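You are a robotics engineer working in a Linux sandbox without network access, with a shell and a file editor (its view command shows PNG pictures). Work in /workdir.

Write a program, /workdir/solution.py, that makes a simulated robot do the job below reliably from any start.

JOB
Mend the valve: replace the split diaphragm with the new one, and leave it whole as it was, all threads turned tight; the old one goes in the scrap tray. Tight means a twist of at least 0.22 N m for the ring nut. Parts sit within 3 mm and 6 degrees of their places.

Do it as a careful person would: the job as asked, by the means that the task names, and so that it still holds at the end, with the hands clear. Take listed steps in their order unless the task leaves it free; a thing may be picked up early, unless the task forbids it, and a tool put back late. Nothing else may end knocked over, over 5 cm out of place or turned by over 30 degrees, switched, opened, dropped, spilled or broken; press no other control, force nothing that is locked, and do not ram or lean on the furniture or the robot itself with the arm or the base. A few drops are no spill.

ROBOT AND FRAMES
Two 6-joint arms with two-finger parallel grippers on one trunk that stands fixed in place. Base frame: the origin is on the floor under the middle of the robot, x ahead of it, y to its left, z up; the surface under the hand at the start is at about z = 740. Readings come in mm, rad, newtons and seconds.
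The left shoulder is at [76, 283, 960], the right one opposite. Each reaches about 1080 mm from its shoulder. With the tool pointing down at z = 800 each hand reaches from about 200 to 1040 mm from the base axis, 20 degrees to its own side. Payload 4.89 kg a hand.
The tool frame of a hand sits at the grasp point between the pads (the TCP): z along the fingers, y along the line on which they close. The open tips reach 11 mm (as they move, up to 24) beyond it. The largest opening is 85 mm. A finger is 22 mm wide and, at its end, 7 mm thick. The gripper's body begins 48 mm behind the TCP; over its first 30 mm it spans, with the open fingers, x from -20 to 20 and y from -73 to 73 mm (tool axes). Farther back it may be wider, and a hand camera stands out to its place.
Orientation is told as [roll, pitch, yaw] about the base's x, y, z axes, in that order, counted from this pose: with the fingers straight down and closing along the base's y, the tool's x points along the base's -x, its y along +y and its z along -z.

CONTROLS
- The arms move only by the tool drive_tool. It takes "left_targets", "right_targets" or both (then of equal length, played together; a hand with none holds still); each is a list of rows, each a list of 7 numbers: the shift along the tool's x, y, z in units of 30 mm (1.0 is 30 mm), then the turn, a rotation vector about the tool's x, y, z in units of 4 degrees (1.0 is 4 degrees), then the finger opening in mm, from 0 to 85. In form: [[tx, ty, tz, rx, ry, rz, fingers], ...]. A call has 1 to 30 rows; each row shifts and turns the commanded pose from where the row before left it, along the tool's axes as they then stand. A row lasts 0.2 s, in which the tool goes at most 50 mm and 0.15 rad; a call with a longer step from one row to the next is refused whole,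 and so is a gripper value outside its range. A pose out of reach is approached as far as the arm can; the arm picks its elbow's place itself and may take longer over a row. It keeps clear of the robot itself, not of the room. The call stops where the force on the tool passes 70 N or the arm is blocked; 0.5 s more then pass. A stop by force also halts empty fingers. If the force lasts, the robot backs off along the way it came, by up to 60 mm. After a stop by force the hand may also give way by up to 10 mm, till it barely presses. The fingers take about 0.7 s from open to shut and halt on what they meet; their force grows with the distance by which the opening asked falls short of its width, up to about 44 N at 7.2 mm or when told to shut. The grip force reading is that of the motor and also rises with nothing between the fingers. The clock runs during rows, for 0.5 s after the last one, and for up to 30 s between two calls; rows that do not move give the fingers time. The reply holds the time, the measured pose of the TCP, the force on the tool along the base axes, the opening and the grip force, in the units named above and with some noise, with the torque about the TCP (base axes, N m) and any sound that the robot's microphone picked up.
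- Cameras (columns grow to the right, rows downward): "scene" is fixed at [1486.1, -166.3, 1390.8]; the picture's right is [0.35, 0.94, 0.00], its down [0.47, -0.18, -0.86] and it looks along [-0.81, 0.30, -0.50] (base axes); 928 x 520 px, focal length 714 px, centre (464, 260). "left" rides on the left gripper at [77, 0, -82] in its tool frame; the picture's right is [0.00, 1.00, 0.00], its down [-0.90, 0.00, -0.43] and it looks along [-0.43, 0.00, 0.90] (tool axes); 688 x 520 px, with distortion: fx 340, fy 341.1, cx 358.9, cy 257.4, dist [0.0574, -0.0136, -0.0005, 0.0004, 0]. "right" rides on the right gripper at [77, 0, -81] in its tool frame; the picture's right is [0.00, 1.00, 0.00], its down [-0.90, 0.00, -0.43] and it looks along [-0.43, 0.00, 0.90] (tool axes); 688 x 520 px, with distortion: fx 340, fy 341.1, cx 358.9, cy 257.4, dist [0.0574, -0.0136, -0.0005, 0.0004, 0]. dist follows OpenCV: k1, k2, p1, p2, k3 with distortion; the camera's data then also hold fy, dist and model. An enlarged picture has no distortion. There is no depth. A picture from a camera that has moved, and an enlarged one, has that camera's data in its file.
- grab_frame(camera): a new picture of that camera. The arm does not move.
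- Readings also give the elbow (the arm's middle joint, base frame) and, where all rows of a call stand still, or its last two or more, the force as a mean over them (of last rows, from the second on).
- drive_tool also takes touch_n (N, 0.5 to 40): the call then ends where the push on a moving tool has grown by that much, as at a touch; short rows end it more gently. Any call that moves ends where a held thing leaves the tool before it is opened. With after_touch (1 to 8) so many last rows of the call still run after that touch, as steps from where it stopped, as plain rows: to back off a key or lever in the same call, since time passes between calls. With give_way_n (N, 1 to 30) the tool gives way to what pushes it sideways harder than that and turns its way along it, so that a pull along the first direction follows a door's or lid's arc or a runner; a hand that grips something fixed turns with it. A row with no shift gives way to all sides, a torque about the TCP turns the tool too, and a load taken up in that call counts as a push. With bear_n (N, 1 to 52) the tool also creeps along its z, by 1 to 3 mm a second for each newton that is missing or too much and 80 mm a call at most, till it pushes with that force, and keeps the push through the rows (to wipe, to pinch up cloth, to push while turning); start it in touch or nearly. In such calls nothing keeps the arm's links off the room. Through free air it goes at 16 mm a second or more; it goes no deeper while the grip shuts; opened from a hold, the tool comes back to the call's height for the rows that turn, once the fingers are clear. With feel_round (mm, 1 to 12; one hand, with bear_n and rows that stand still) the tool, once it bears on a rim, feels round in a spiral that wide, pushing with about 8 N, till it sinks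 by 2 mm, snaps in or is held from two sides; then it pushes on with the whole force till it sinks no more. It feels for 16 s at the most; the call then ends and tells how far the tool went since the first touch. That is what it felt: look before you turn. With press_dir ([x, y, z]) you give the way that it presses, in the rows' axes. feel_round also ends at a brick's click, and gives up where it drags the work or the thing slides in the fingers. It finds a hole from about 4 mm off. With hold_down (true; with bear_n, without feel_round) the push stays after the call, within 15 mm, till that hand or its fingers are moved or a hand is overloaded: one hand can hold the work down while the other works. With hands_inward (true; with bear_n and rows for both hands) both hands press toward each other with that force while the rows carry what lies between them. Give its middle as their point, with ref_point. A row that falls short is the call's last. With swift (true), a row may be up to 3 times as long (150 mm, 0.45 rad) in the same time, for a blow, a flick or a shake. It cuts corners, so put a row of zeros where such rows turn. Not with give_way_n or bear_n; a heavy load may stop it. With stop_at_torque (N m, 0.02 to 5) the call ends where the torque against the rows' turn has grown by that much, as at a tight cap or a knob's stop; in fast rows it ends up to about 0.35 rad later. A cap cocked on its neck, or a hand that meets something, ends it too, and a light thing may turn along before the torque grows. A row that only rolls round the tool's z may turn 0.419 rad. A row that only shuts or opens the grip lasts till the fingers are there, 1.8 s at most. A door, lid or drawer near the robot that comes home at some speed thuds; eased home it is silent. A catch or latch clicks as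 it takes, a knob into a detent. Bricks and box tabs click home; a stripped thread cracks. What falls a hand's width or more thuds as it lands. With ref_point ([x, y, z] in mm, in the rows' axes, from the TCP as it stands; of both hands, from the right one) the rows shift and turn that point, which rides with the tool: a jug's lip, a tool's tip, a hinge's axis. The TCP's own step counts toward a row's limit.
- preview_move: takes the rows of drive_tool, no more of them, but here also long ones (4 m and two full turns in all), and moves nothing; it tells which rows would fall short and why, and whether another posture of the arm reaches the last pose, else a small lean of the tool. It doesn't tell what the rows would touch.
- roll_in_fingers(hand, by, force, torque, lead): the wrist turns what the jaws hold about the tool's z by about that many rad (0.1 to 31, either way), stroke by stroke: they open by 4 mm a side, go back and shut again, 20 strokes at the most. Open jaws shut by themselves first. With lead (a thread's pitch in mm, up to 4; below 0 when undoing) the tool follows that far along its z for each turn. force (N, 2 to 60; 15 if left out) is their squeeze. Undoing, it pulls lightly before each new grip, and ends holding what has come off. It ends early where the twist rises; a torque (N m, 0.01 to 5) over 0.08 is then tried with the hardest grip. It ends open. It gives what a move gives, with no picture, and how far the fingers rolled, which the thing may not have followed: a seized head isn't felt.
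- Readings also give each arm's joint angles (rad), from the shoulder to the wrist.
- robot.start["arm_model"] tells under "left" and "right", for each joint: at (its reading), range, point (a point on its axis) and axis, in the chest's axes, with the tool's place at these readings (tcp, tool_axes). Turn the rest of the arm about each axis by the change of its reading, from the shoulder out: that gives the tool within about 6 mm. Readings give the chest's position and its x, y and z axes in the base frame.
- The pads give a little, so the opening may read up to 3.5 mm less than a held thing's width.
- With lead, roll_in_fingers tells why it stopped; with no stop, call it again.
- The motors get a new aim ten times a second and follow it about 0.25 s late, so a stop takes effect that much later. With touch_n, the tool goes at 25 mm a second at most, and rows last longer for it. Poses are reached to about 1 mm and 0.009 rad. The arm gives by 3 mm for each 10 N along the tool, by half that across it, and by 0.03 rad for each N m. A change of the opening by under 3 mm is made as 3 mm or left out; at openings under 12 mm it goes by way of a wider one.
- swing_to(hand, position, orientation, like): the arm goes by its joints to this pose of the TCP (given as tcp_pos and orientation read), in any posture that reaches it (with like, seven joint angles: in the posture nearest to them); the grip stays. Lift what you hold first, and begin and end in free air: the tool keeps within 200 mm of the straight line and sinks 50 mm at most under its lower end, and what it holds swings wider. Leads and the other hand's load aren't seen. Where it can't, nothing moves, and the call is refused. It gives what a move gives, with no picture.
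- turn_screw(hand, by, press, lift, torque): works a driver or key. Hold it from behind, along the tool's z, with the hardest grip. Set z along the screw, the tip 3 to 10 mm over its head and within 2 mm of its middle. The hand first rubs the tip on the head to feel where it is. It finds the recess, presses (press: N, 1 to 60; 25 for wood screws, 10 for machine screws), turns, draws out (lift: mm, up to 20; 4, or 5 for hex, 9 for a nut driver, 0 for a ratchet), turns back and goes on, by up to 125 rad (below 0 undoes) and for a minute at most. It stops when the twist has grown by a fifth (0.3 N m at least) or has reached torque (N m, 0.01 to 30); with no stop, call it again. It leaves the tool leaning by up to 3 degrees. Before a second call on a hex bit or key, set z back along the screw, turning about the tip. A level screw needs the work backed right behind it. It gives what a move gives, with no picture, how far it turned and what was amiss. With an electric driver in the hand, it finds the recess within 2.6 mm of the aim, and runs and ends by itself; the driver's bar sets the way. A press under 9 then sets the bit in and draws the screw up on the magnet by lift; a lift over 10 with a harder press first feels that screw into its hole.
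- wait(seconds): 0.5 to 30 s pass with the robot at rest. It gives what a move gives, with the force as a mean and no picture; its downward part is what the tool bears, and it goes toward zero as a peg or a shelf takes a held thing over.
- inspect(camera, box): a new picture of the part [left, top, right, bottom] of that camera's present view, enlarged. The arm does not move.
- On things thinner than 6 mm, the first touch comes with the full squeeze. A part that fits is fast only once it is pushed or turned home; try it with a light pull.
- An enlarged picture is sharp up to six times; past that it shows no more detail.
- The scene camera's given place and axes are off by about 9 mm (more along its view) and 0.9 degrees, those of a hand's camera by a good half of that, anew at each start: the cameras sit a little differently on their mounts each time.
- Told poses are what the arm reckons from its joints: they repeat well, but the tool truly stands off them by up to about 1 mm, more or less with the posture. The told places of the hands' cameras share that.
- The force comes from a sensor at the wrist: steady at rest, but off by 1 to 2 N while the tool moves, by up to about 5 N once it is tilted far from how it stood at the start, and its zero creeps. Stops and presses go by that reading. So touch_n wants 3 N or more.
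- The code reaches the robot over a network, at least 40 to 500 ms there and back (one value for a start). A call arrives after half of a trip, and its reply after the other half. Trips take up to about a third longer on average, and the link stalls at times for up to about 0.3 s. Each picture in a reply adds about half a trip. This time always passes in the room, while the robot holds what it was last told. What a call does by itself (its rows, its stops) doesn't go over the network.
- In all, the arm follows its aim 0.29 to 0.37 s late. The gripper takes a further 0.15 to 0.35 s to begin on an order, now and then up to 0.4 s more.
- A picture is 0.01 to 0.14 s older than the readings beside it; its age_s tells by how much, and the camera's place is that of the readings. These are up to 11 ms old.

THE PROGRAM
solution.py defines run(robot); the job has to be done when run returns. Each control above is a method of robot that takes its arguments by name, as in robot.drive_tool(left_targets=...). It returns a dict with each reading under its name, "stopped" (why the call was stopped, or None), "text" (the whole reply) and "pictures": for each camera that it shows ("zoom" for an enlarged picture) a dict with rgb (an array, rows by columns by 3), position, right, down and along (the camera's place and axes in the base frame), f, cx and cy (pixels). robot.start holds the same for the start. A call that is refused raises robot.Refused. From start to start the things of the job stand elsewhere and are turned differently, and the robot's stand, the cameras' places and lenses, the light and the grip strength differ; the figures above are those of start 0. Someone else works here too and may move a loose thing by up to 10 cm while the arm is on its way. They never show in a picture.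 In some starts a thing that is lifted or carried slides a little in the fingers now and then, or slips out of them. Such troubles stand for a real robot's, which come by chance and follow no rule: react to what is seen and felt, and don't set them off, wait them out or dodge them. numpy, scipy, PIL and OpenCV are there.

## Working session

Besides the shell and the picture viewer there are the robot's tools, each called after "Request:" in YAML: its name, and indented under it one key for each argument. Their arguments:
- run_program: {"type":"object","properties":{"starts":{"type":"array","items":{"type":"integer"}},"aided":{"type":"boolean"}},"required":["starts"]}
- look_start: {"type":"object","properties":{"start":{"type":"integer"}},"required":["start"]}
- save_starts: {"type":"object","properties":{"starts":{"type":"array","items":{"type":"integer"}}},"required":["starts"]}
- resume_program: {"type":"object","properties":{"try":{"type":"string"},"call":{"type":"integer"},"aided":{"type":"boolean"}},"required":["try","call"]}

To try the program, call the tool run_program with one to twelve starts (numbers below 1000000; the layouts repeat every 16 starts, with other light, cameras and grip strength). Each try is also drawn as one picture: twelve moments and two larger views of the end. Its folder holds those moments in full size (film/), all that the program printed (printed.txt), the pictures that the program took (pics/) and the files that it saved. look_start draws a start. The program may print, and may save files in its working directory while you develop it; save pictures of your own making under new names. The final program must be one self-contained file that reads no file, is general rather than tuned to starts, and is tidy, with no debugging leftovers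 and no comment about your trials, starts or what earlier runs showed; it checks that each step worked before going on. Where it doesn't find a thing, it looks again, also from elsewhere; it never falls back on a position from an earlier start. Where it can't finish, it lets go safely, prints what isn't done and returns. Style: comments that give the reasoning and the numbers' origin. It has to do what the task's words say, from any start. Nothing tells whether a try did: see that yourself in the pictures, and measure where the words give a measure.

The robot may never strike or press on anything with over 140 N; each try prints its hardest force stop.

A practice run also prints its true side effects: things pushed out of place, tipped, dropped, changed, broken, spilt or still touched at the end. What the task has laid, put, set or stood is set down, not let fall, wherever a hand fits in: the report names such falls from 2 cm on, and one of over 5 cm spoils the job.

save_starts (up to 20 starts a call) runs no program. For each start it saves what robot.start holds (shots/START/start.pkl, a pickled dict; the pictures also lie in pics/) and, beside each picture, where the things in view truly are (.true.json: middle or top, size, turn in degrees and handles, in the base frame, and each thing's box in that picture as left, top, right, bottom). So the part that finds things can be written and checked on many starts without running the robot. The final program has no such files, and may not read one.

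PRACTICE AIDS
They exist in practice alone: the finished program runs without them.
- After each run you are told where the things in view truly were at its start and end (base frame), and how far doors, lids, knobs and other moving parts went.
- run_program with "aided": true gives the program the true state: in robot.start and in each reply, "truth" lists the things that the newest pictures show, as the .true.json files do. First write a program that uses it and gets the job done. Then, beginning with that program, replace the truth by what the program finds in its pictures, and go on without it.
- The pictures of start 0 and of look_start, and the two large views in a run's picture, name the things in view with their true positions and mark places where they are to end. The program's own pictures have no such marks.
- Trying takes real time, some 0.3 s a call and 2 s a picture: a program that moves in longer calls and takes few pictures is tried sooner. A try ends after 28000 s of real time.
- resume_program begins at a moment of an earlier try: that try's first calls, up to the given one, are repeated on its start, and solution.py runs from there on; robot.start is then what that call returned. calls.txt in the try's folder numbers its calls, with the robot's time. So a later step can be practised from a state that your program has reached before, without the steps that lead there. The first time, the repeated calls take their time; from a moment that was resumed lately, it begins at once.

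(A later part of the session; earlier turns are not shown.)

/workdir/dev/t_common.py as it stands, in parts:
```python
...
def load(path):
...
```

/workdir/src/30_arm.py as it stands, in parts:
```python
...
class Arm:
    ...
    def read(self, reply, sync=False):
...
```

```bash
cd /workdir && tail -n 50 src/50_job.py; cat dev/hooks.py dev/inject.py dev/build.sh dev/sum.sh
```

```text
            try:
                self.put_away(arm.pose[4])
            except Slipped as slipped:
                return self.recover(slipped)
            except Setback:
                arm.touch_down(raised(arm.pose, -150), 3)
                self.let_go(arm.width + 14)
        arm.drive(steps_between(arm.pose, raised(arm.pose, 30), 10, 1))

    def work(self):
        """Twelve moves and the nut make the job; the limits leave room for several mishaps."""
        for _ in range(150):
            step = self.next_step()
            if step is None:
                return
            try:
                step[0](*step[1:])
            except Setback as setback:
                slipped = isinstance(setback, Slipped)
                what = f"the {self.holding.name} slipped out of the fingers" if slipped else str(setback)
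                print(f"Setback: {what}.")
                self.recover(setback)
                self.setbacks[what] += 1
                if self.setbacks[what] > (6 if slipped else 3):
                    return

    def undone(self):
        bench = self.bench
        if not self.ready:
            return ["the valve hasn't been touched"]
        left = [f"the {part.name} isn't on the valve" for part in bench.order if part not in bench.stack]
        left += [] if bench.in_tray(bench.old) else ["the split diaphragm isn't in the scrap tray"]
        return left + ([] if self.nut_tight else ["the ring nut isn't tight"])

    def withdraw(self):
        if self.ready:
            self.go(make_pose(self.bench.base.place + [-220, -80, 290]))


def run(robot):
    idle = Arm(robot, "right")  # it would be in the left arm's way, and in the scene camera's
    idle.move(make_pose((450, -450, max(idle.place[2], 1050))))
    job = Job(robot)
    try:
        job.work()
        job.withdraw()
    except (Setback, robot.Refused) as trouble:
        print(f"Stopped: {trouble}.")
    undone = job.undone()
    print("Not done: " + "; ".join(undone) + "." if undone else "The valve is mended.")


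# ---------------- development hooks (never part of the final file) ----------------
import pickle as _pk, time as _tm, traceback as _tb, copy as _cp, zlib as _zl
np.set_printoptions(precision=1, suppress=True, linewidth=200)
_LOG = open('log.txt', 'w'); _J = []; _T = {}; _N = [0]
_NAMES = {'coil': 'solenoid coil', 'cap': 'retaining cap'}
def _log(*a): print(*a, file=_LOG, flush=True)
def _truth(part): return _T.get(_NAMES.get(part.name, part.name))
def _desc(b): return 'None' if b is None else f'{b.middle} t{np.degrees(b.tilt):.0f}'
def _cmp(part):
    t = _truth(part)
    return '' if t is None else f" truth {[int(v) for v in t['centre']]} t{t['tilt']}"
def _bare(v):
    v = _cp.copy(v); v._maps = {}; v.rgb = cv2.imencode('.jpg', v.rgb, [1, 97])[1]; v.usable = cv2.imencode('.png', v.usable)[1]; v.known = cv2.imencode('.png', v.known)[1]
    return v.__dict__
def _plain(t):
    if isinstance(t, Body): return ('B', next(n for n in ('CAP', 'COIL', 'NUT', 'TUBE', 'PLUNGER', 'NECK', 'STACK', None) if n is None or globals()[n] is t.shape) or t.shape.paints[0], t.foot, t.axis)
    return ('X', t.half, t.middle, t.axes)
def _state(j):
    b = j.bench
    return dict(table=b.table, outline=b.outline, wall=b.wall, sk=[(s.place, s.yaw) for s in (b.base, b.tray, b.leaflet)], stack=[p.name for p in b.stack],
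                parts={p.name: (p.body and (p.body.foot, p.body.axis), p.lead) for p in b.parts}, clutter=[_plain(c) for c in b.clutter], truth=dict(_T),
                pose=j.arm.pose, opening=j.arm.opening, width=j.arm.width, load=j.arm.load and _plain(j.arm.load), holding=j.holding and j.holding.name)
def _dump(name, **k): _pk.dump(dict(state=_state(_J[0]), **k), open(f'{name}_{_N[0]}.pkl', 'wb'))
class _Spy:
    def __init__(s, robot): s._r = robot; s.start = robot.start; s.Refused = robot.Refused; s.clock = 0; s._take(robot.start)
    def _take(s, r):
        for t in r.get('truth') or []:
            if 'centre' not in t: continue
            o = _T.get(t['name'])
            if o and _J and np.linalg.norm(np.subtract(o['centre'], t['centre'])) > 4:
                p = [p for p in _J[0].bench.parts if _NAMES.get(p.name, p.name) == t['name']]
                if not p or (p[0].body is not None and np.linalg.norm(p[0].body.middle - t['centre']) > 6):
                    _log(f"    !! #{_N[0]} {t['name']} moved {o['centre']} y{o['yaw']} -> {t['centre']} y{t['yaw']} t{t['tilt']}")
            _T[t['name']] = t
        s.clock = r.get('clock', s.clock)
    def __getattr__(s, name):
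        f = getattr(s._r, name)
        def call(**k):
            r = f(**k); _N[0] += 1; s._take(r)
            heard = [l for l in r['text'].split('\n') if 'heard' in l or 'rolled' in l]
            if (r.get('stopped') and 'changed by as much' not in r['stopped']) or heard:
                _log(f"    #{_N[0]} {name} t={s.clock:.0f} p={r.get('left_tcp_pos')} F={r.get('left_ft_force')} w={r.get('left_grip_width')} {(r.get('stopped') or '')[:90]} {heard}")
            return r
        return call
def _wrap(cls, name, after, before=None):
    f = getattr(cls, name)
    def g(self, *a, **k):
        if before: before(self, *a)
        r = f(self, *a, **k)
        if after: after(self, r, *a)
        return r
    setattr(cls, name, g)
def _step(j, r):
    _J[:] = [j]
    if r: _log(f"#{_N[0]} t={j.robot.clock:.0f} cpu={_tm.process_time():.0f} {r[0].__name__} {r[1].name if r[1:] else ''}")
_wrap(Job, 'next_step', _step)
def _sk(name): return [(t['centre'], t['yaw']) for t in [_T.get(name)] if t]
_wrap(Job, 'get_ready', lambda j, r: _log('   valve', j.bench.base.place, 'yaw', np.degrees(j.bench.base.yaw), _cmp(j.bench.cap), 'mount', j.eyes.mounts['left'][:3], np.degrees(j.eyes.mounts['left'][3:]), 'wall', round(j.bench.wall), '\n   leaflet', j.bench.leaflet.place, round(np.degrees(j.bench.leaflet.yaw)), _sk('leaflet'), 'tray', j.bench.tray.place, round(np.degrees(j.bench.tray.yaw)), _sk('scrap tray')))
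_LASTV = []
_wrap(Job, 'views_of', lambda j, r, *a: _LASTV.__setitem__(slice(None), r))
_wrap(Eyes, 'wide', lambda e, v, c: _LASTW.__setitem__(slice(None), [v])); _LASTW = []
_OFF = {}
def _surveyed(j, r, *a):
    if not j.ready: return
    for s, name, back in ((j.bench.leaflet, 'leaflet', 96), (j.bench.tray, 'scrap tray', 0)):
        t = _T.get(name)
        if t:
            d = 999 if s.place is None else np.linalg.norm((s.place + turn(s.yaw * UP) @ [0, back, 0] - t['centre'])[:2])
            if abs(d - _OFF.get(name, 0)) > 12:
                _OFF[name] = d; _log(f"    ?? #{_N[0]} {name} off by {d:.0f}: {s.place} y{np.degrees(s.yaw):.0f} truth {t['centre']} y{t['yaw']}")
                if d > 20: _dump('survey', views=[_bare(v) for v in _LASTW])
_wrap(Job, 'survey', _surveyed)
_ba = best_along; _M = []
def best_along(body, way, shifts, views, others, play):
    m = _ba(body, way, shifts, views, others, play); _M.append(m)
    return m
def _ms():
    s = ' | '.join(f"t{np.degrees(m.body.tilt):.0f} s{m.support:.2f} c{m.colour:.2f} sc{m.score:.0f}" for m in _M); _M.clear(); return s
_CB = []
def _confirmed(j, r, p, *a):
    t = _truth(p); b = p.body
    wrong = t and b is not None and (np.linalg.norm(b.middle - t['centre']) > 4.5 or (p.name != 'coil' and abs(np.degrees(b.tilt) - t['tilt']) > 12))
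    _log(f"   #{_N[0]} {'WRONG' if wrong else 'ok' if r else 'NOT confirmed'} {p.name} {_desc(b)}{_cmp(p)} n={len(_LASTV)} [{_ms()}]")
    if wrong or not r: _dump('confirm', part=p.name, guess=_CB[0], views=[_bare(v) for v in _LASTV])
_wrap(Job, 'confirm', _confirmed, lambda j, p, *a: (_M.clear(), _CB.__setitem__(slice(None), [_plain(p.body)])))
def _examined(j, m, p, place):
    _log(f'   #{_N[0]} examine {place}', m and f'{_desc(m.body)} sup={m.support:.2f} col={m.colour:.2f} sc={m.score:.0f}', _cmp(p), f'n={len(_LASTV)}')
    t = _truth(p)
    if t and np.linalg.norm(place[:2] - t['centre'][:2]) < 36: _dump('examine', part=p.name, place=place, views=[_bare(v) for v in _LASTV])
_wrap(Job, 'examine', _examined)
_wrap(Job, 'gauge_load', lambda j, r: _log(f'   #{_N[0]} gauged {_desc(j.arm.held())}{_cmp(j.holding)} [{_ms()}]'))
_wrap(Job, 'take_hold', lambda j, r, p, g: _log(f'   #{_N[0]} hold yaw={np.degrees(g.pose[3]):.0f} lean={np.degrees(g.pose[4]):.0f}->{np.degrees(g.last_lean):.0f} {"LOOSE " if g.widths[0] == 2 else ""}off={j.arm.place - g.pose[:3]} w={j.arm.width}'))
_wrap(Job, 'let_go', None, lambda j, o: _log(f'   #{_N[0]} let go {_desc(j.arm.held())}{_cmp(j.holding)} lean={np.degrees(j.arm.pose[4]):.0f}'))
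_wrap(Job, 'still_free', lambda j, r, s: None if r else _log(f'   #{_N[0]} spot {s} not free'))
def _setback(j, s):
    _log(f'   #{_N[0]} SETBACK {s} at {j.arm.place} {(j.arm.stopped or "")[:80]} astray={j.arm.astray}')
    if not isinstance(s, Slipped): _dump('setback', text=str(s), trace=_tb.format_exc())
_wrap(Job, 'recover', None, _setback)
_run = run
def run(robot):
    try: _run(_Spy(robot))
    except Exception: print(_tb.format_exc()[-1500:]); _log(_tb.format_exc())
    _log('end', _N[0], 'calls, cpu', _tm.process_time())
    import resource; _log('end', _N[0], 'calls, cpu', round(_tm.process_time()), 'rss', resource.getrusage(resource.RUSAGE_SELF).ru_maxrss // 1024)


# ---------------- practice only: let parts fall on purpose, to exercise the recovery ----------------
_P_DROP, _MAX_DROPS = 0.6, 7
_RNG = []; _DROPS = Counter(); _LEFT = [None]
def _picked(j, r, part, grip):
    if not _RNG: _RNG.append(np.random.default_rng(int(abs(sum(j.robot.start['left_tcp_pos'])) * 1000) + _SEED))
    go = _RNG[0].random() < _P_DROP and _DROPS[part.name] < 2 and sum(_DROPS.values()) < _MAX_DROPS
    _LEFT[0] = _RNG[0].uniform(45, 200) if go else None
_SEED = 3
_wrap(Job, 'pick', _picked)
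_drive = Arm.drive
def _drive2(self, poses, **options):
    if self.load is None or _LEFT[0] is None or options: return _drive(self, poses, **options)
    way = np.cumsum(np.linalg.norm(np.diff([self.pose[:3]] + [p[:3] for p in poses], axis=0), axis=1))
    k = int(np.searchsorted(way, _LEFT[0]))
    if k >= len(poses):
        _LEFT[0] -= way[-1]; return _drive(self, poses)
    _LEFT[0] = None; part = _J[0].holding; _DROPS[part.name] += 1
    rows = []
    for i, pose in enumerate((poses + poses[-1:] * 12)[:k + 3] + [(poses + poses[-1:] * 12)[k + 2]] * 8):
        (place, axes), self.aim = self.aim, (pose[:3], tool_axes(pose))
        twist = Rotation.from_matrix(axes.T @ self.aim[1]).as_rotvec(degrees=True)
        rows.append([float(v) for v in (*(pose[:3] - place) @ axes / 30, *twist / 4, min(85, self.width + 14) if k <= i < k + 5 else 0)])
    _log(f'   #{_N[0]} INJECT {part.name}')
    for first in range(0, len(rows), 30): r = self.robot.drive_tool(left_targets=rows[first:first + 30])
    r = self.robot.drive_tool(left_targets=[[0] * 7] * 3)
    self.read(r, sync=True)
    return True
Arm.drive = _drive2
#!/bin/bash
# build.sh [extra dev files]: solution.py = src/*.py + extras
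cd /workdir; cat src/*.py "$@" > solution.py; python -c "import ast;ast.parse(open('solution.py').read())"; python -m pyflakes solution.py 2>/dev/null | head; wc -l solution.py
#!/bin/bash
# sum.sh NNN : short report of the logs of a run
cd /workdir/runs; for d in $(ls -d $1_start* | sort -t t -k3 -n); do echo "== $d: $(tail -1 $d/log.txt) | $(tail -1 $d/printed.txt)"; grep -E "INJECT|SETBACK|WRONG|NOT conf|!!|\?\?|Traceback|not free|LOOSE|gauged|blocked" $d/log.txt | grep -v "ring nut moved.*80[0-9].0\]" | cut -c1-${2:-190}; done
```

```bash
cd /workdir && ls runs/024_start45 | head -30; sed -n '440,490p' runs/024_start45/calls.txt | cut -c1-260; grep -n "" runs/024_start45/log.txt | sed -n '1,400p' | tail -60 | cut -c1-260
```

```text
calls.txt
examine_108.pkl
examine_31.pkl
examine_65.pkl
film
film.png
log.txt
pics
printed.txt
setback_223.pkl
setback_312.pkl
setback_397.pkl
setback_483.pkl
setback_575.pkl
solution.py
440 1451.3 s inspect
441 1457.0 s drive_tool
442 1457.4 s inspect
443 1462.5 s drive_tool
444 1462.8 s inspect
445 1473.0 s drive_tool
446 1473.4 s inspect
447 1479.1 s drive_tool
448 1479.5 s inspect
449 1484.6 s drive_tool
450 1484.9 s inspect
451 1497.8 s drive_tool
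452 1498.2 s inspect
453 1503.2 s drive_tool
454 1503.6 s inspect
455 1508.7 s drive_tool
456 1509.0 s inspect
457 1519.0 s drive_tool
458 1519.4 s inspect
459 1524.5 s drive_tool
460 1524.8 s inspect
461 1529.9 s drive_tool
462 1530.3 s inspect
463 1543.3 s drive_tool
464 1543.6 s grab_frame
465 1548.1 s drive_tool
466 1548.4 s grab_frame
467 1552.9 s drive_tool
468 1553.2 s grab_frame
469 1558.6 s drive_tool
470 1558.9 s grab_frame
471 1564.6 s drive_tool
472 1564.9 s grab_frame
473 1570.5 s drive_tool
474 1570.8 s grab_frame
475 1576.3 s drive_tool
476 1576.7 s grab_frame
477 1582.1 s drive_tool
478 1582.5 s grab_frame
479 1585.7 s drive_tool
480 1586.0 s grab_frame
481 1590.8 s drive_tool
482 1591.1 s grab_frame
483 1595.1 s drive_tool
484 1596.6 s drive_tool
485 1597.0 s grab_frame
486 1602.9 s drive_tool
487 1603.2 s grab_frame
488 1606.2 s drive_tool
489 1606.6 s inspect
490 1613.1 s drive_tool
88:   #329 examine [900.2 229.  740.3] [871.7 238.4 824.1] t90 sup=0.17 col=0.11 sc=-36  truth [1193, -1815, 19] t90 n=3
89:   #335 examine [845.2 187.  740.3] [853.8 220.  802.9] t95 sup=0.24 col=0.11 sc=-12  truth [1193, -1815, 19] t90 n=3
90:   #341 examine [845.2 271.  740.3] [856.8 249.4 814.1] t129 sup=0.24 col=0.08 sc=-10  truth [1193, -1815, 19] t90 n=3
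91:   #347 examine [900.2 187.  740.3] [924.8 175.8 781.4] t80 sup=0.25 col=0.03 sc=-10  truth [1193, -1815, 19] t90 n=3
92:   #353 examine [900.2 271.  740.3] [883.5 270.  820.9] t84 sup=0.23 col=0.10 sc=-19  truth [1193, -1815, 19] t90 n=3
93:   #359 examine [955.2 187.  740.3] [931.1 185.2 773.4] t66 sup=0.11 col=0.04 sc=-34  truth [1193, -1815, 19] t90 n=3
94:   #365 examine [955.2 271.  740.3] [942.6 245.  822.2] t51 sup=0.19 col=0.05 sc=-17  truth [1193, -1815, 19] t90 n=3
95:   #371 examine [794.9  74.6 740.3] [794.2  94.7 760.3] t89 sup=0.17 col=0.00 sc=-26  truth [1193, -1815, 19] t90 n=3
96:   #377 examine [841.   55.2 740.3] [853.6  67.8 769.6] t65 sup=0.16 col=0.00 sc=-31  truth [1193, -1815, 19] t90 n=3
97:   #385 examine [1117.5  403.6  752.3] None  truth [1193, -1815, 19] t90 n=0
98:   #385 examine [736.3 506.2 752.3] None  truth [1193, -1815, 19] t90 n=0
99:   #389 examine [777.5 506.2 752.3] None  truth [1193, -1815, 19] t90 n=0
100:   #389 examine [738.5 567.8 752.3] None  truth [1193, -1815, 19] t90 n=0
101:   #389 examine [934.3 517.9 752.3] None  truth [1193, -1815, 19] t90 n=0
102:   #397 examine [700.8 506.9 752.3] None  truth [1193, -1815, 19] t90 n=0
103:   #397 examine [637.9 559.6 752.3] None  truth [1193, -1815, 19] t90 n=0
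104:   #397 SETBACK the coil is nowhere to be seen at [444.4 418.1 989.4]  astray=False
105:#398 t=1292 cpu=288 find coil
106:   #408 examine [823.1 228.1 901.1] [855.8 244.2 801.8] t139 sup=0.18 col=0.07 sc=-22  truth [1193, -1815, 19] t90 n=3
107:   #414 examine [900.2 229.  740.3] [871.6 238.  824.5] t90 sup=0.17 col=0.10 sc=-35  truth [1193, -1815, 19] t90 n=3
108:   #420 examine [845.2 187.  740.3] [854.  221.  802.4] t84 sup=0.20 col=0.12 sc=-19  truth [1193, -1815, 19] t90 n=3
109:   #426 examine [845.2 271.  740.3] [853.9 246.1 803.2] t85 sup=0.25 col=0.10 sc=-10  truth [1193, -1815, 19] t90 n=3
110:   #432 examine [900.2 187.  740.3] [925.2 176.  781.9] t80 sup=0.24 col=0.03 sc=-12  truth [1193, -1815, 19] t90 n=3
111:   #438 examine [900.2 271.  740.3] [883.3 270.3 821.4] t83 sup=0.23 col=0.09 sc=-17  truth [1193, -1815, 19] t90 n=3
112:   #444 examine [955.2 187.  740.3] [943.8 220.2 801.3] t90 sup=0.15 col=0.02 sc=-25  truth [1193, -1815, 19] t90 n=3
113:   #450 examine [955.2 271.  740.3] [938.5 240.  828.3] t51 sup=0.19 col=0.05 sc=-13  truth [1193, -1815, 19] t90 n=3
114:   #456 examine [794.8  74.  740.3] [787.6  87.4 781.4] t89 sup=0.18 col=0.01 sc=-27  truth [1193, -1815, 19] t90 n=3
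115:   #462 examine [841.   54.9 740.3] [853.8  68.  769.3] t65 sup=0.16 col=0.00 sc=-30  truth [1193, -1815, 19] t90 n=3
116:   #466 examine [1012.1   20.3  752.3] None  truth [1193, -1815, 19] t90 n=0
117:   #470 examine [749.8 505.6 752.3] None  truth [1193, -1815, 19] t90 n=0
118:   #470 examine [1108.6  407.   752.3] None  truth [1193, -1815, 19] t90 n=0
119:   #472 examine [ 958.1 -147.9  752.3] None  truth [1193, -1815, 19] t90 n=0
120:   #474 examine [818.7 520.1 752.3] None  truth [1193, -1815, 19] t90 n=0
121:   #474 examine [744.1 561.1 752.3] None  truth [1193, -1815, 19] t90 n=0
122:   #482 examine [701.8 504.9 752.3] None  truth [1193, -1815, 19] t90 n=0
123:    #483 drive_tool t=1595 p=[536.1, 503.9, 970.5] F=[-0.9, 0.2, 2.1] w=85.3 stopped in row 13 (left hand): the force on the tool passed its limit at 70 N (the reading []
124:   #483 SETBACK the hand was stopped on its way at [536.1 503.9 970.5] stopped in row 13 (left hand): the force on the tool passed its limit at 70 N (t astray=True
125:#484 t=1597 cpu=372 find coil
126:    ?? #485 leaflet off by 17: [752.2 304.5 740.3] y5 truth [761.0, 402.0, 873.0] y5.0
127:   #494 examine [823.1 228.1 901.1] [855.2 246.9 798.8] t139 sup=0.20 col=0.08 sc=-20  truth [1193, -1815, 19] t90 n=3
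128:   #500 examine [900.2 229.  740.3] [871.7 238.2 823.7] t90 sup=0.17 col=0.11 sc=-37  truth [1193, -1815, 19] t90 n=3
129:   #506 examine [845.2 187.  740.3] [853.6 218.7 802.7] t85 sup=0.23 col=0.11 sc=-15  truth [1193, -1815, 19] t90 n=3
130:   #512 examine [845.2 271.  740.3] [854.1 246.1 803.2] t94 sup=0.24 col=0.10 sc=-12  truth [1193, -1815, 19] t90 n=3
131:   #518 examine [900.2 187.  740.3] [878.2 220.4 861.4] t36 sup=0.19 col=0.18 sc=-16  truth [1193, -1815, 19] t90 n=3
132:   #524 examine [900.2 271.  740.3] [883.7 270.  820.7] t97 sup=0.23 col=0.09 sc=-18  truth [1193, -1815, 19] t90 n=3
133:   #530 examine [955.2 187.  740.3] [928.8 185.3 770.2] t69 sup=0.13 col=0.04 sc=-28  truth [1193, -1815, 19] t90 n=3
134:   #536 examine [955.2 271.  740.3] [941.8 244.5 823.3] t50 sup=0.23 col=0.05 sc=-11  truth [1193, -1815, 19] t90 n=3
135:   #542 examine [794.8  74.5 740.3] [787.9  87.5 781.5] t89 sup=0.18 col=0.01 sc=-28  truth [1193, -1815, 19] t90 n=3
136:   #548 examine [841.   55.4 740.3] [857.   68.6 759.9] t90 sup=0.16 col=0.01 sc=-31  truth [1193, -1815, 19] t90 n=3
137:   #556 examine [1128.1  399.4  752.3] None  truth [1193, -1815, 19] t90 n=0
138:   #556 examine [734.6 507.1 752.3] None  truth [1193, -1815, 19] t90 n=0
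139:   #556 examine [673.7 497.2 752.3] None  truth [1193, -1815, 19] t90 n=0
140:   #560 examine [809.6 511.6 752.3] None  truth [1193, -1815, 19] t90 n=0
141:   #560 examine [746.  559.7 752.3] None  truth [1193, -1815, 19] t90 n=0
142:   #562 examine [1349.8  364.3  752.3] None  truth [1193, -1815, 19] t90 n=0
143:   #568 examine [710.3 504.2 752.3] None  truth [1193, -1815, 19] t90 n=0
144:   #575 examine [769.1 232.  752.3] [804.  235.7 764.8] t71 sup=0.11 col=0.04 sc=-36  truth [1193, -1815, 19] t90 n=3
145:   #575 SETBACK the coil is nowhere to be seen at [768.3 231.2 832.2]  astray=False
146:end 577 calls, cpu 462.56195464
147:end 577 calls, cpu 463 rss 341
```

```bash
cd /workdir && head -5 runs/024_start45/log.txt | cut -c1-400; cat dev/t_common.py; ls runs/024_start45/pics | tail -30; python - <<'E'
import pickle,numpy as np
exec(open('/workdir/dev/t_common.py').read())
d=pickle.load(open('runs/024_start45/setback_483.pkl','rb'))
print(d['trace']); s=d['state']; print(s['wall'], s['outline'][:,0], s['sk'], s['pose'])
E
```

```text
#1 t=3 cpu=0 g 
   valve [900.2 229.  740.3] yaw 0.0  truth [900, 230, 848] t0 mount [-0.9 -3.3 -4.9] [0.2 0.  0.1] wall 688 
   leaflet [768.7 307.  740.3] 5 [([760.0, 403.0, 873.0], 5.0)] tray [817.9  64.4 740.3] -22 [([818.0, 64.0, 751.0], 157.0)]
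#20 t=55 cpu=10 find new diaphragm
   #31 examine [931.  163.6 752.3] [935.1 166.2 753.7] t0 sup=0.76 col=0.85 sc=282  truth [935, 167, 754] t0 n=3
import sys,glob,pickle,numpy as np,cv2
np.set_printoptions(precision=2,suppress=True,linewidth=200)
for f in sorted(glob.glob('/workdir/src/*.py')): exec(compile(open(f).read(),f,'exec'))
def tget(tr,name):
    for t in tr:
        if t['name']==name and 'centre' in t: return t
def montage(ims,out,cols,sc=1):
    ims=[cv2.resize(i,None,fx=sc,fy=sc,interpolation=cv2.INTER_AREA) if sc!=1 else i for i in ims]
    H=max(i.shape[0] for i in ims); W=max(i.shape[1] for i in ims)
    M=np.zeros((-(-len(ims)//cols)*H,cols*W,3),np.uint8)
    for k,i in enumerate(ims): M[k//cols*H:k//cols*H+i.shape[0],k%cols*W:k%cols*W+i.shape[1]]=i
    cv2.imwrite(out,M[:,:,::-1])
def overlay(view,bodies,others=(),col=(0,255,0),im=None,spacing=1.0):
    im=view.rgb.copy() if im is None else im
    for b in bodies:
        P,T=b.outline(view.eye,spacing); ok=in_sight(P,view.eye,[*bodies,*others]); uv=view.project(P[ok])
        for u,v in uv[view.shows(uv)]: cv2.circle(im,(int(round(u*16)),int(round(v*16))),14,col,-1,cv2.LINE_AA,4)
    return im
def unplain(t):
    if t[0]=='B': return Body(globals()[t[1]] if t[1].isupper() else diaphragm_shape(t[1]),t[2],t[3])
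    return Box(-t[1],t[1],t[2],t[3])
def unbare(d):
    v=View.__new__(View); v.__dict__.update(d); v._maps={}
    v.rgb=cv2.imdecode(d['rgb'],1); v.usable=cv2.imdecode(d['usable'],0); v.known=cv2.imdecode(d['known'],0); return v
_L=Links(pickle.load(open('/workdir/shots/0/start.pkl','rb')),'left')
def load(path):
    d=pickle.load(open(path,'rb')); s=d['state']; b=Bench(_L)
    b.table,b.outline,b.wall=s['table'],s['outline'],s['wall']
    for k,(p,y) in zip((b.base,b.tray,b.leaflet),s['sk']): k.place,k.yaw=p,y
    by={p.name:p for p in b.parts}
    for n,(body,lead) in s['parts'].items(): by[n].body=body and Body(by[n].shape,*body); by[n].lead=lead
    b.stack=[by[n] for n in s['stack']]; b.clutter=[unplain(c) for c in s['clutter']]
    d['bench']=b; d['by']=by; d['views']=[unbare(v) for v in d.get('views',[])]
    if 'part' in d: d['part']=by[d['part']]
    return d
600_zoom.json
600_zoom.png
602_zoom.json
602_zoom.png
604_left.json
604_left.png
606_left.json
606_left.png
608_left.json
608_left.png
610_left.json
610_left.png
612_left.json
612_left.png
615_left.json
615_left.png
617_left.json
617_left.png
619_left.json
619_left.png
621_left.json
621_left.png
623_left.json
623_left.png
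625_zoom.json
625_zoom.png
627_zoom.json
627_zoom.png
630_zoom.json
630_zoom.png
Traceback (most recent call last):
  File "solution.py", line 1595, in work
    step[0](*step[1:])
    ~~~~~~~^^^^^^^^^^^
  File "solution.py", line 1328, in find
    match = self.examine(part, place)
  File "solution.py", line 1679, in g
    r = f(self, *a, **k)
  File "solution.py", line 1301, in examine
    views = self.views_of(point, 36 + size, 3, part)
  File "solution.py", line 1679, in g
    r = f(self, *a, **k)
  File "solution.py", line 1127, in views_of
    self.go(pose)
    ~~~~~~~^^^^^^
  File "solution.py", line 1118, in go
    self.arm.move(*self.bench.route(self.arm.pose, goal, round(self.arm.opening or self.arm.width), self.arm.load))
    ~~~~~~~~~~~~~^^^^^^^^^^^^^^^^^^^^^^^^^^^^^^^^^^^^^^^^^^^^^^^^^^^^^^^^^^^^^^^^^^^^^^^^^^^^^^^^^^^^^^^^^^^^^^^^^^
  File "solution.py", line 699, in move
    raise Setback("the hand was stopped on its way")
<run_path>.Setback: the hand was stopped on its way

687.51385 [[1497.19  114.16]
 [1458.21  364.8 ]
 [1378.2   502.92]
 [1271.95  685.2 ]
 [1259.13  686.2 ]
 [1027.96  687.67]
 [ 985.27  687.88]
 [ 780.15  687.51]
 [ 550.68  686.68]
 [ 523.12  686.58]
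 [ 414.49  686.05]
 [ 373.48  685.74]
 [ 351.86  685.53]
 [ 342.47  685.38]
 [ 318.26  675.89]
 [ 303.05  669.1 ]
 [ 300.14  667.54]
 [ 252.58  549.55]
 [ 251.75  535.51]
 [ 244.74  400.86]
 [ 238.57  251.08]
 [ 230.92   22.6 ]
 [ 229.62  -40.36]
 [ 229.04  -90.61]
 [ 229.56 -108.79]
 [ 234.61 -145.6 ]
 [ 236.73 -150.48]
 [ 260.37 -155.61]
 [ 304.96 -158.4 ]
 [ 307.3  -158.53]
 [ 316.36 -158.67]
 [ 747.3  -164.34]
 [ 807.94 -165.03]
 [ 971.55 -165.84]
 [1002.79 -165.97]
 [1018.95 -165.66]
 [1288.19 -156.91]
 [1295.81 -156.51]
 [1298.68 -156.27]
 [1301.25 -155.08]] [(array([900.23, 229.  , 740.34]), np.float64(0.0)), (array([813.93,  63.4 , 740.34]), np.float64(-0.39192418227881376)), (array([752.23, 304.5 , 740.34]), np.float64(0.08608665674035547))] [536.1  503.9  970.5    0.52   0.01]
```

```bash
cd /workdir && ls runs/024_start45/film; cat runs/024_start45/printed.txt | tail; python - <<'E'
import json,glob
fs=sorted(glob.glob('runs/024_start45/pics/*.json'))
import re
for f in fs:
    n=int(re.findall(r'(\d+)_',f.split('/')[-1])[0])
    if 505<n<545:
        j=json.load(open(f)); print(f.split('/')[-1], j.get('position'), j.get('along'))
E
```

```text
00_0s.png
01_59s.png
02_119s.png
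03_193s.png
04_283s.png
05_452s.png
06_682s.png
07_854s.png
08_1048s.png
09_1292s.png
10_1597s.png
11_1930s.png
Setback: the cap slipped out of the fingers.
Setback: the coil slipped out of the fingers.
Setback: the coil slipped out of the fingers.
Setback: the coil is nowhere to be seen.
Setback: the coil is nowhere to be seen.
Setback: the coil is nowhere to be seen.
Setback: the hand was stopped on its way.
Setback: the coil is nowhere to be seen.
Not done: the new diaphragm isn't on the valve; the coil isn't on the valve; the cap isn't on the valve; the split diaphragm isn't in the scrap tray.
507_zoom.json [794.6, 151.5, 917.4] [0.003, -0.4313, -0.9022]
510_zoom.json [842.2, 131.8, 918.2] [-0.0003, -0.4315, -0.9021]
512_zoom.json [765.4, 55.5, 918.1] [0.4269, -0.0027, -0.9043]
514_zoom.json [841.8, -21.2, 917.8] [-0.0014, 0.4256, -0.9049]
516_left.json [746.3, 38.0, 1071.9] [0.4306, 0.0005, -0.9025]
518_left.json [556.5, 228.8, 1071.6] [0.4303, 0.0001, -0.9026]
520_left.json [842.5, 128.9, 1011.8] [0.3752, 0.2109, -0.9026]
522_left.json [722.6, 476.7, 1073.3] [0.37, -0.2126, -0.9044]
524_left.json [557.2, 38.9, 1072.5] [0.4335, -0.0057, -0.9011]
526_left.json [475.6, 417.9, 1073.0] [0.4291, -0.0002, -0.9032]
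528_left.json [843.3, 320.3, 1071.3] [0.3716, 0.2122, -0.9038]
530_left.json [367.5, 228.6, 1074.3] [0.4257, 0.0031, -0.9049]
532_left.json [366.8, 38.5, 1072.1] [0.4297, -0.0073, -0.9029]
534_left.json [366.6, 418.1, 1073.5] [0.4329, -0.0004, -0.9014]
537_scene.json [1614.0, -305.5, 1614.8] [-0.7384, 0.3441, -0.58]
539_left.json [746.5, 227.5, 1071.7] [0.4306, 0.0056, -0.9025]
541_zoom.json [746.3, 229.1, 913.9] [0.4301, -0.0083, -0.9027]
543_zoom.json [862.0, 161.7, 913.2] [-0.2204, 0.3723, -0.9015]
```

View /workdir/runs/024_start45/film/10_1597s.png

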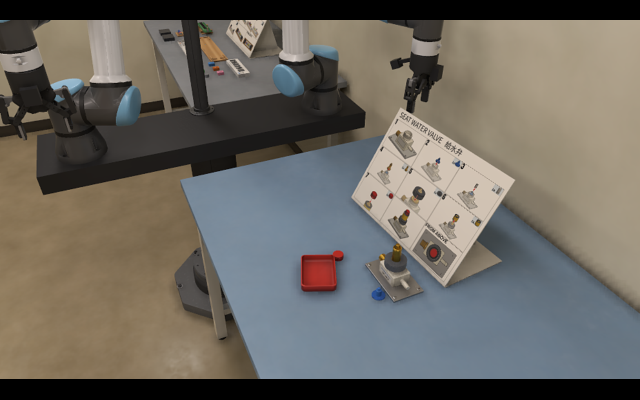

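View /workdir/runs/024_start45/pics/537_scene.png

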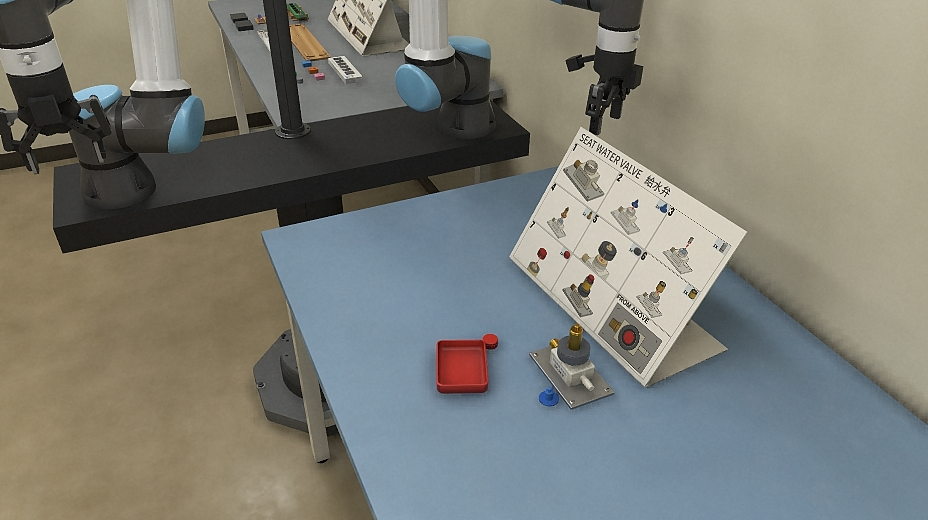

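```bash
cd /workdir && ls runs/024_start26/*.pkl runs/024_start36/*.pkl runs/024_start34/setback* runs/024_start16/*.pkl; python - <<'E'
exec(open('/workdir/dev/t_common.py').read())
for f in ['runs/024_start26/setback_114.pkl','runs/024_start36/setback_254.pkl','runs/024_start34/setback_574.pkl']:
    d=load(f); b=d['bench']; s=d['state']
    print(f, d['text']); print('\n'.join(l for l in d['trace'].split('\n') if ', in ' in l))
    print('valve',b.base.place,'tray',b.tray.place,'leaflet',b.leaflet.place, 'pose',s['pose'],'load',s['load'], s['opening'])
    for p in b.parts: print('  ',p.name,p.body and (p.body.middle,p.body.axis), p in b.stack)
E
grep -n "" runs/024_start16/log.txt | sed -n '50,110p' | cut -c1-200
```

```text
runs/024_start16/confirm_374.pkl
runs/024_start16/confirm_465.pkl
runs/024_start16/examine_104.pkl
runs/024_start16/examine_137.pkl
runs/024_start16/examine_204.pkl
runs/024_start16/examine_243.pkl
runs/024_start16/examine_285.pkl
runs/024_start16/examine_31.pkl
runs/024_start16/examine_370.pkl
runs/024_start16/examine_461.pkl
runs/024_start16/examine_555.pkl
runs/024_start16/examine_600.pkl
runs/024_start16/examine_648.pkl
runs/024_start16/examine_65.pkl
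runs/024_start16/setback_450.pkl
runs/024_start16/setback_544.pkl
runs/024_start26/examine_101.pkl
runs/024_start26/examine_31.pkl
runs/024_start26/examine_65.pkl
runs/024_start26/examine_95.pkl
runs/024_start26/setback_114.pkl
runs/024_start26/setback_126.pkl
runs/024_start26/setback_138.pkl
runs/024_start26/setback_150.pkl
runs/024_start34/setback_574.pkl
runs/024_start36/examine_152.pkl
runs/024_start36/examine_237.pkl
runs/024_start36/examine_30.pkl
runs/024_start36/examine_63.pkl
runs/024_start36/setback_254.pkl
runs/024_start36/setback_270.pkl
runs/024_start36/setback_286.pkl
runs/024_start36/setback_302.pkl
runs/024_start26/setback_114.pkl there is no room to take hold of the coil
  File "solution.py", line 1595, in work
  File "solution.py", line 1454, in clear_away
valve [900.46 128.46 740.24] tray [758.2   20.75 740.24] leaflet [942.96 246.96 740.24] pose [905.1  151.6  867.3   -0.52   0.  ] load None 85.0
   split diaphragm (array([900.46, 128.46, 801.74]), array([0., 0., 1.])) True
   new diaphragm (array([741.3 , 135.87, 753.26]), array([0., 0., 1.])) False
   plunger (array([900.46, 128.46, 821.74]), array([0., 0., 1.])) True
   guide tube (array([900.46, 128.46, 821.14]), array([0., 0., 1.])) True
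   ring nut (array([900.46, 128.46, 795.74]), array([0., 0., 1.])) True
   coil (array([1008.92,   91.84,  758.58]), array([0.96, 0.29, 0.  ])) False
   cap (array([828.  ,  42.51, 747.56]), array([0., 0., 1.])) False
runs/024_start36/setback_254.pkl the hand has no free way there
  File "solution.py", line 1595, in work
  File "solution.py", line 1455, in clear_away
  File "solution.py", line 1679, in g
  File "solution.py", line 1367, in pick
  File "solution.py", line 1679, in g
  File "solution.py", line 1351, in take_hold
  File "solution.py", line 1118, in go
  File "solution.py", line 892, in route
valve [850.5  179.19 740.74] tray [743.42  58.77 740.74] leaflet [834.   339.69 740.74] pose [858.2    8.9  821.9   -1.57   0.  ] load None 85.0
   split diaphragm (array([850.5 , 179.19, 802.24]), array([0., 0., 1.])) True
   new diaphragm (array([987.95, 111.1 , 753.58]), array([0., 0., 1.])) False
   plunger (array([850.5 , 179.19, 822.24]), array([0., 0., 1.])) True
   guide tube (array([858.24, -31.16, 754.44]), array([ 0.91, -0.33, -0.24])) False
   ring nut (array([830.44, 104.68, 750.1 ]), array([0., 0., 1.])) False
   coil (array([848.73,  55.13, 757.39]), array([0., 0., 1.])) False
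   cap (array([951.05,  -0.64, 747.56]), array([0., 0., 1.])) False
runs/024_start34/setback_574.pkl the hand has no free way there
  File "solution.py", line 1595, in work
  File "solution.py", line 1474, in fit
  File "solution.py", line 1455, in clear_away
  File "solution.py", line 1679, in g
  File "solution.py", line 1367, in pick
  File "solution.py", line 1679, in g
  File "solution.py", line 1351, in take_hold
  File "solution.py", line 1118, in go
  File "solution.py", line 892, in route
valve [899.48 129.92 740.14] tray [687.6   68.03 740.14] leaflet [909.48 233.42 740.14] pose [637.9 -98.1 821.9   0.   -0. ] load None 85.0
   split diaphragm (array([687.01,  68.2 , 757.97]), array([0., 0., 1.])) False
   new diaphragm (array([899.48, 129.92, 801.64]), array([0., 0., 1.])) True
   plunger (array([899.48, 129.92, 821.64]), array([0., 0., 1.])) True
   guide tube (array([637.9 , -98.07, 754.24]), array([ 0.97, -0.09, -0.24])) False
   ring nut (array([689.37, -77.22, 749.65]), array([0., 0., 1.])) False
   coil (array([771.6 , -41.19, 757.34]), array([0., 0., 1.])) False
   cap (array([809.13,  19.36, 747.98]), array([0., 0., 1.])) False
50:   #190 SETBACK it slipped out of the fingers at [823.7 138.1 905. ]  astray=False
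51:#192 t=545 cpu=39 find ring nut
52:   #204 examine [795.2 170.3 753.1] [794.8 167.3 750.7] t178 sup=0.60 col=0.87 sc=465  truth [795, 166, 750] t179 n=3
53:   #208 ok ring nut [794.8 167.2 750.2] t179 truth [795, 166, 750] t179 n=2 [t179 s0.65 c0.89 sc376 | t1 s0.52 c0.59 sc87]
54:#208 t=587 cpu=46 g cap
55:   #210 ok cap [779.2  57.8 748.1] t0 truth [780, 56, 747] t0 n=1 [t0 s0.86 c0.95 sc96 | t180 s0.60 c0.94 sc54]
56:#210 t=593 cpu=46 g coil
57:   #212 ok coil [768.5 131.6 757.6] t0 truth [768, 130, 758] t0 n=1 [t0 s0.82 c0.89 sc189 | t180 s0.81 c0.89 sc184]
58:#212 t=596 cpu=47 g new diaphragm
59:   #214 ok new diaphragm [780.  291.5 754.3] t0 truth [781, 290, 754] t0 n=1 [t0 s0.82 c0.88 sc104 | t180 s0.05 c0.24 sc-19]
60:#214 t=600 cpu=47 clear_away ring nut
61:   #218 ok ring nut [794.8 167.1 750.6] t179 truth [795, 166, 750] t179 n=2 [t179 s0.66 c0.88 sc391 | t1 s0.53 c0.61 sc98]
62:   #226 hold yaw=60 lean=-45->45 off=[-0.3 -0.1 -0.3] w=52.4
63:   #228 INJECT ring nut
64:   #230 SETBACK it slipped out of the fingers at [707.8 174.7 839.8]  astray=False
65:#232 t=645 cpu=49 find ring nut
66:   #243 examine [654.4 143.1 753.1] [655.  142.1 750.5] t179 sup=0.61 col=0.89 sc=530  truth [655, 141, 750] t180 n=3
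67:   #247 ok ring nut [654.8 142.1 750.1] t178 truth [655, 141, 750] t180 n=2 [t178 s0.66 c0.89 sc406 | t1 s0.58 c0.61 sc125]
68:#247 t=681 cpu=54 g cap
69:   #249 ok cap [779.1  57.7 748.4] t0 truth [780, 56, 747] t0 n=1 [t0 s0.85 c0.95 sc91 | t180 s0.60 c0.96 sc55]
70:#249 t=686 cpu=55 g coil
71:   #251 ok coil [768.1 131.5 758. ] t0 truth [768, 130, 758] t0 n=1 [t0 s0.83 c0.92 sc198 | t180 s0.83 c0.92 sc196]
72:#251 t=690 cpu=55 g new diaphragm
73:   #253 ok new diaphragm [780.2 291.9 754.3] t0 truth [781, 290, 754] t0 n=1 [t0 s0.82 c0.88 sc104 | t179 s0.05 c0.24 sc-20]
74:#253 t=694 cpu=55 clear_away ring nut
75:   #257 ok ring nut [654.9 142.  749.9] t179 truth [655, 141, 750] t180 n=2 [t179 s0.69 c0.89 sc437 | t1 s0.60 c0.62 sc138]
76:   #263 hold yaw=0 lean=45->-45 off=[-0.5 -0.1 -0.1] w=52.0
77:   #271 let go [669.1 210.6 767.2] t90 truth [669, 210, 766] t90 lean=-45
78:#273 t=741 cpu=56 find ring nut
79:   #285 examine [673.2 208.6 753.1] [668.7 210.3 767.1] t88 sup=0.65 col=0.90 sc=321  truth [669, 209, 766] t88 n=3
80:   #289 ok ring nut [668.8 210.2 766.5] t88 truth [669, 209, 766] t88 n=2 [t88 s0.69 c0.86 sc211 | t93 s0.40 c0.84 sc73]
81:#289 t=778 cpu=62 clear_away ring nut
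82:   #293 ok ring nut [668.8 210.3 766.7] t88 truth [669, 209, 766] t88 n=2 [t88 s0.67 c0.87 sc202 | t93 s0.38 c0.84 sc62]
83:   #302 hold yaw=-60 lean=-45->43 off=[ 0.6  0.3 -0.9] w=52.9
84:   #309 let go [680.1 140.6 751.6] t0 truth [680, 140, 750] t0 lean=43
85:   #314 ok ring nut [679.  141.4 750.4] t0 truth [680, 140, 750] t0 n=1 [t0 s0.80 c0.94 sc153 | t179 s0.32 c0.91 sc9]
86:#314 t=834 cpu=63 check guide tube
87:   #318 ok guide tube [899.7 131.  822. ] t0 truth [900, 130, 821] t0 n=2 [t0 s0.84 c0.72 sc288]
88:#318 t=843 cpu=64 clear_away guide tube
89:   #322 ok guide tube [899.7 131.  822. ] t0 truth [900, 130, 821] t0 n=2 [t0 s0.80 c0.71 sc270]
90:   #331 hold yaw=0 lean=0->0 off=[ 0.3 -0.3  1.1] w=20.7
91:   #338 let go [789.9 211.2 769.4] t0 truth [790, 211, 769] t0 lean=0
92:   #343 ok guide tube [790.  211.8 769.3] t0 truth [790, 211, 769] t0 n=1 [t0 s0.79 c0.79 sc143 | t177 s0.12 c0.31 sc-38]
93:#343 t=894 cpu=65 clear_away plunger
94:   #347 ok plunger [899.7 131.  822.6] t0 truth [900, 130, 822] t0 n=2 [t0 s0.86 c0.81 sc132]
95:   #353 hold yaw=0 lean=0->0 off=[-0.5 -0.1  0.3] w=14.0
96:   #355 INJECT plunger
97:    #356 drive_tool t=927 p=[798.6, 1.1, 872.7] F=[-0.2, -0.4, 0.1] w=0.0  ['heard: thud']
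98:   #357 SETBACK it slipped out of the fingers at [798.6   1.  872.7]  astray=False
99:#359 t=934 cpu=67 find plunger
100:   #370 examine [801.5 -11.5 753.1] [801.  -12.3 747.8] t89 sup=0.40 col=0.66 sc=29  truth [802, -14, 747] t90 n=3
101:   #374 NOT confirmed plunger None truth [802, -14, 747] t90 n=2 [t89 s0.43 c0.65 sc27 | t90 s0.28 c0.64 sc-4]
102:   #380 examine [899.7 131.  741.1] [920.6 134.1 806.5] t91 sup=0.26 col=0.41 sc=-8  truth [802, -14, 747] t90 n=3
103:   #386 examine [844.7  89.  741.1] [849.6 122.  782. ] t62 sup=0.25 col=0.15 sc=-6  truth [802, -14, 747] t90 n=3
104:   #392 examine [844.7 173.  741.1] [837.5 160.1 750.8] t92 sup=0.25 col=0.39 sc=-10  truth [802, -14, 747] t90 n=3
105:   #398 examine [899.7  89.  741.1] [892.5  98.2 759.2] t12 sup=0.16 col=0.44 sc=-25  truth [802, -14, 747] t90 n=3
106:   #404 examine [899.7 173.  741.1] [875.3 146.3 797. ] t137 sup=0.17 col=0.36 sc=-22  truth [802, -14, 747] t90 n=3
107:   #410 examine [954.7  89.  741.1] [945.2 109.4 757.9] t52 sup=0.28 col=0.42 sc=-1  truth [802, -14, 747] t90 n=3
108:   #416 examine [954.7 173.  741.1] [943.1 150.9 769.3] t123 sup=0.21 col=0.42 sc=-16  truth [802, -14, 747] t90 n=3
109:   #423 examine [656.9  12.1 741.1] [666.6  44.6 761.5] t80 sup=0.20 col=0.00 sc=-8  truth [802, -14, 747] t90 n=3
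110:   #429 examine [694.8 -20.5 741.1] [725.5  -8.6 768.1] t41 sup=0.25 col=0.00 sc=-4  truth [802, -14, 747] t90 n=3
```

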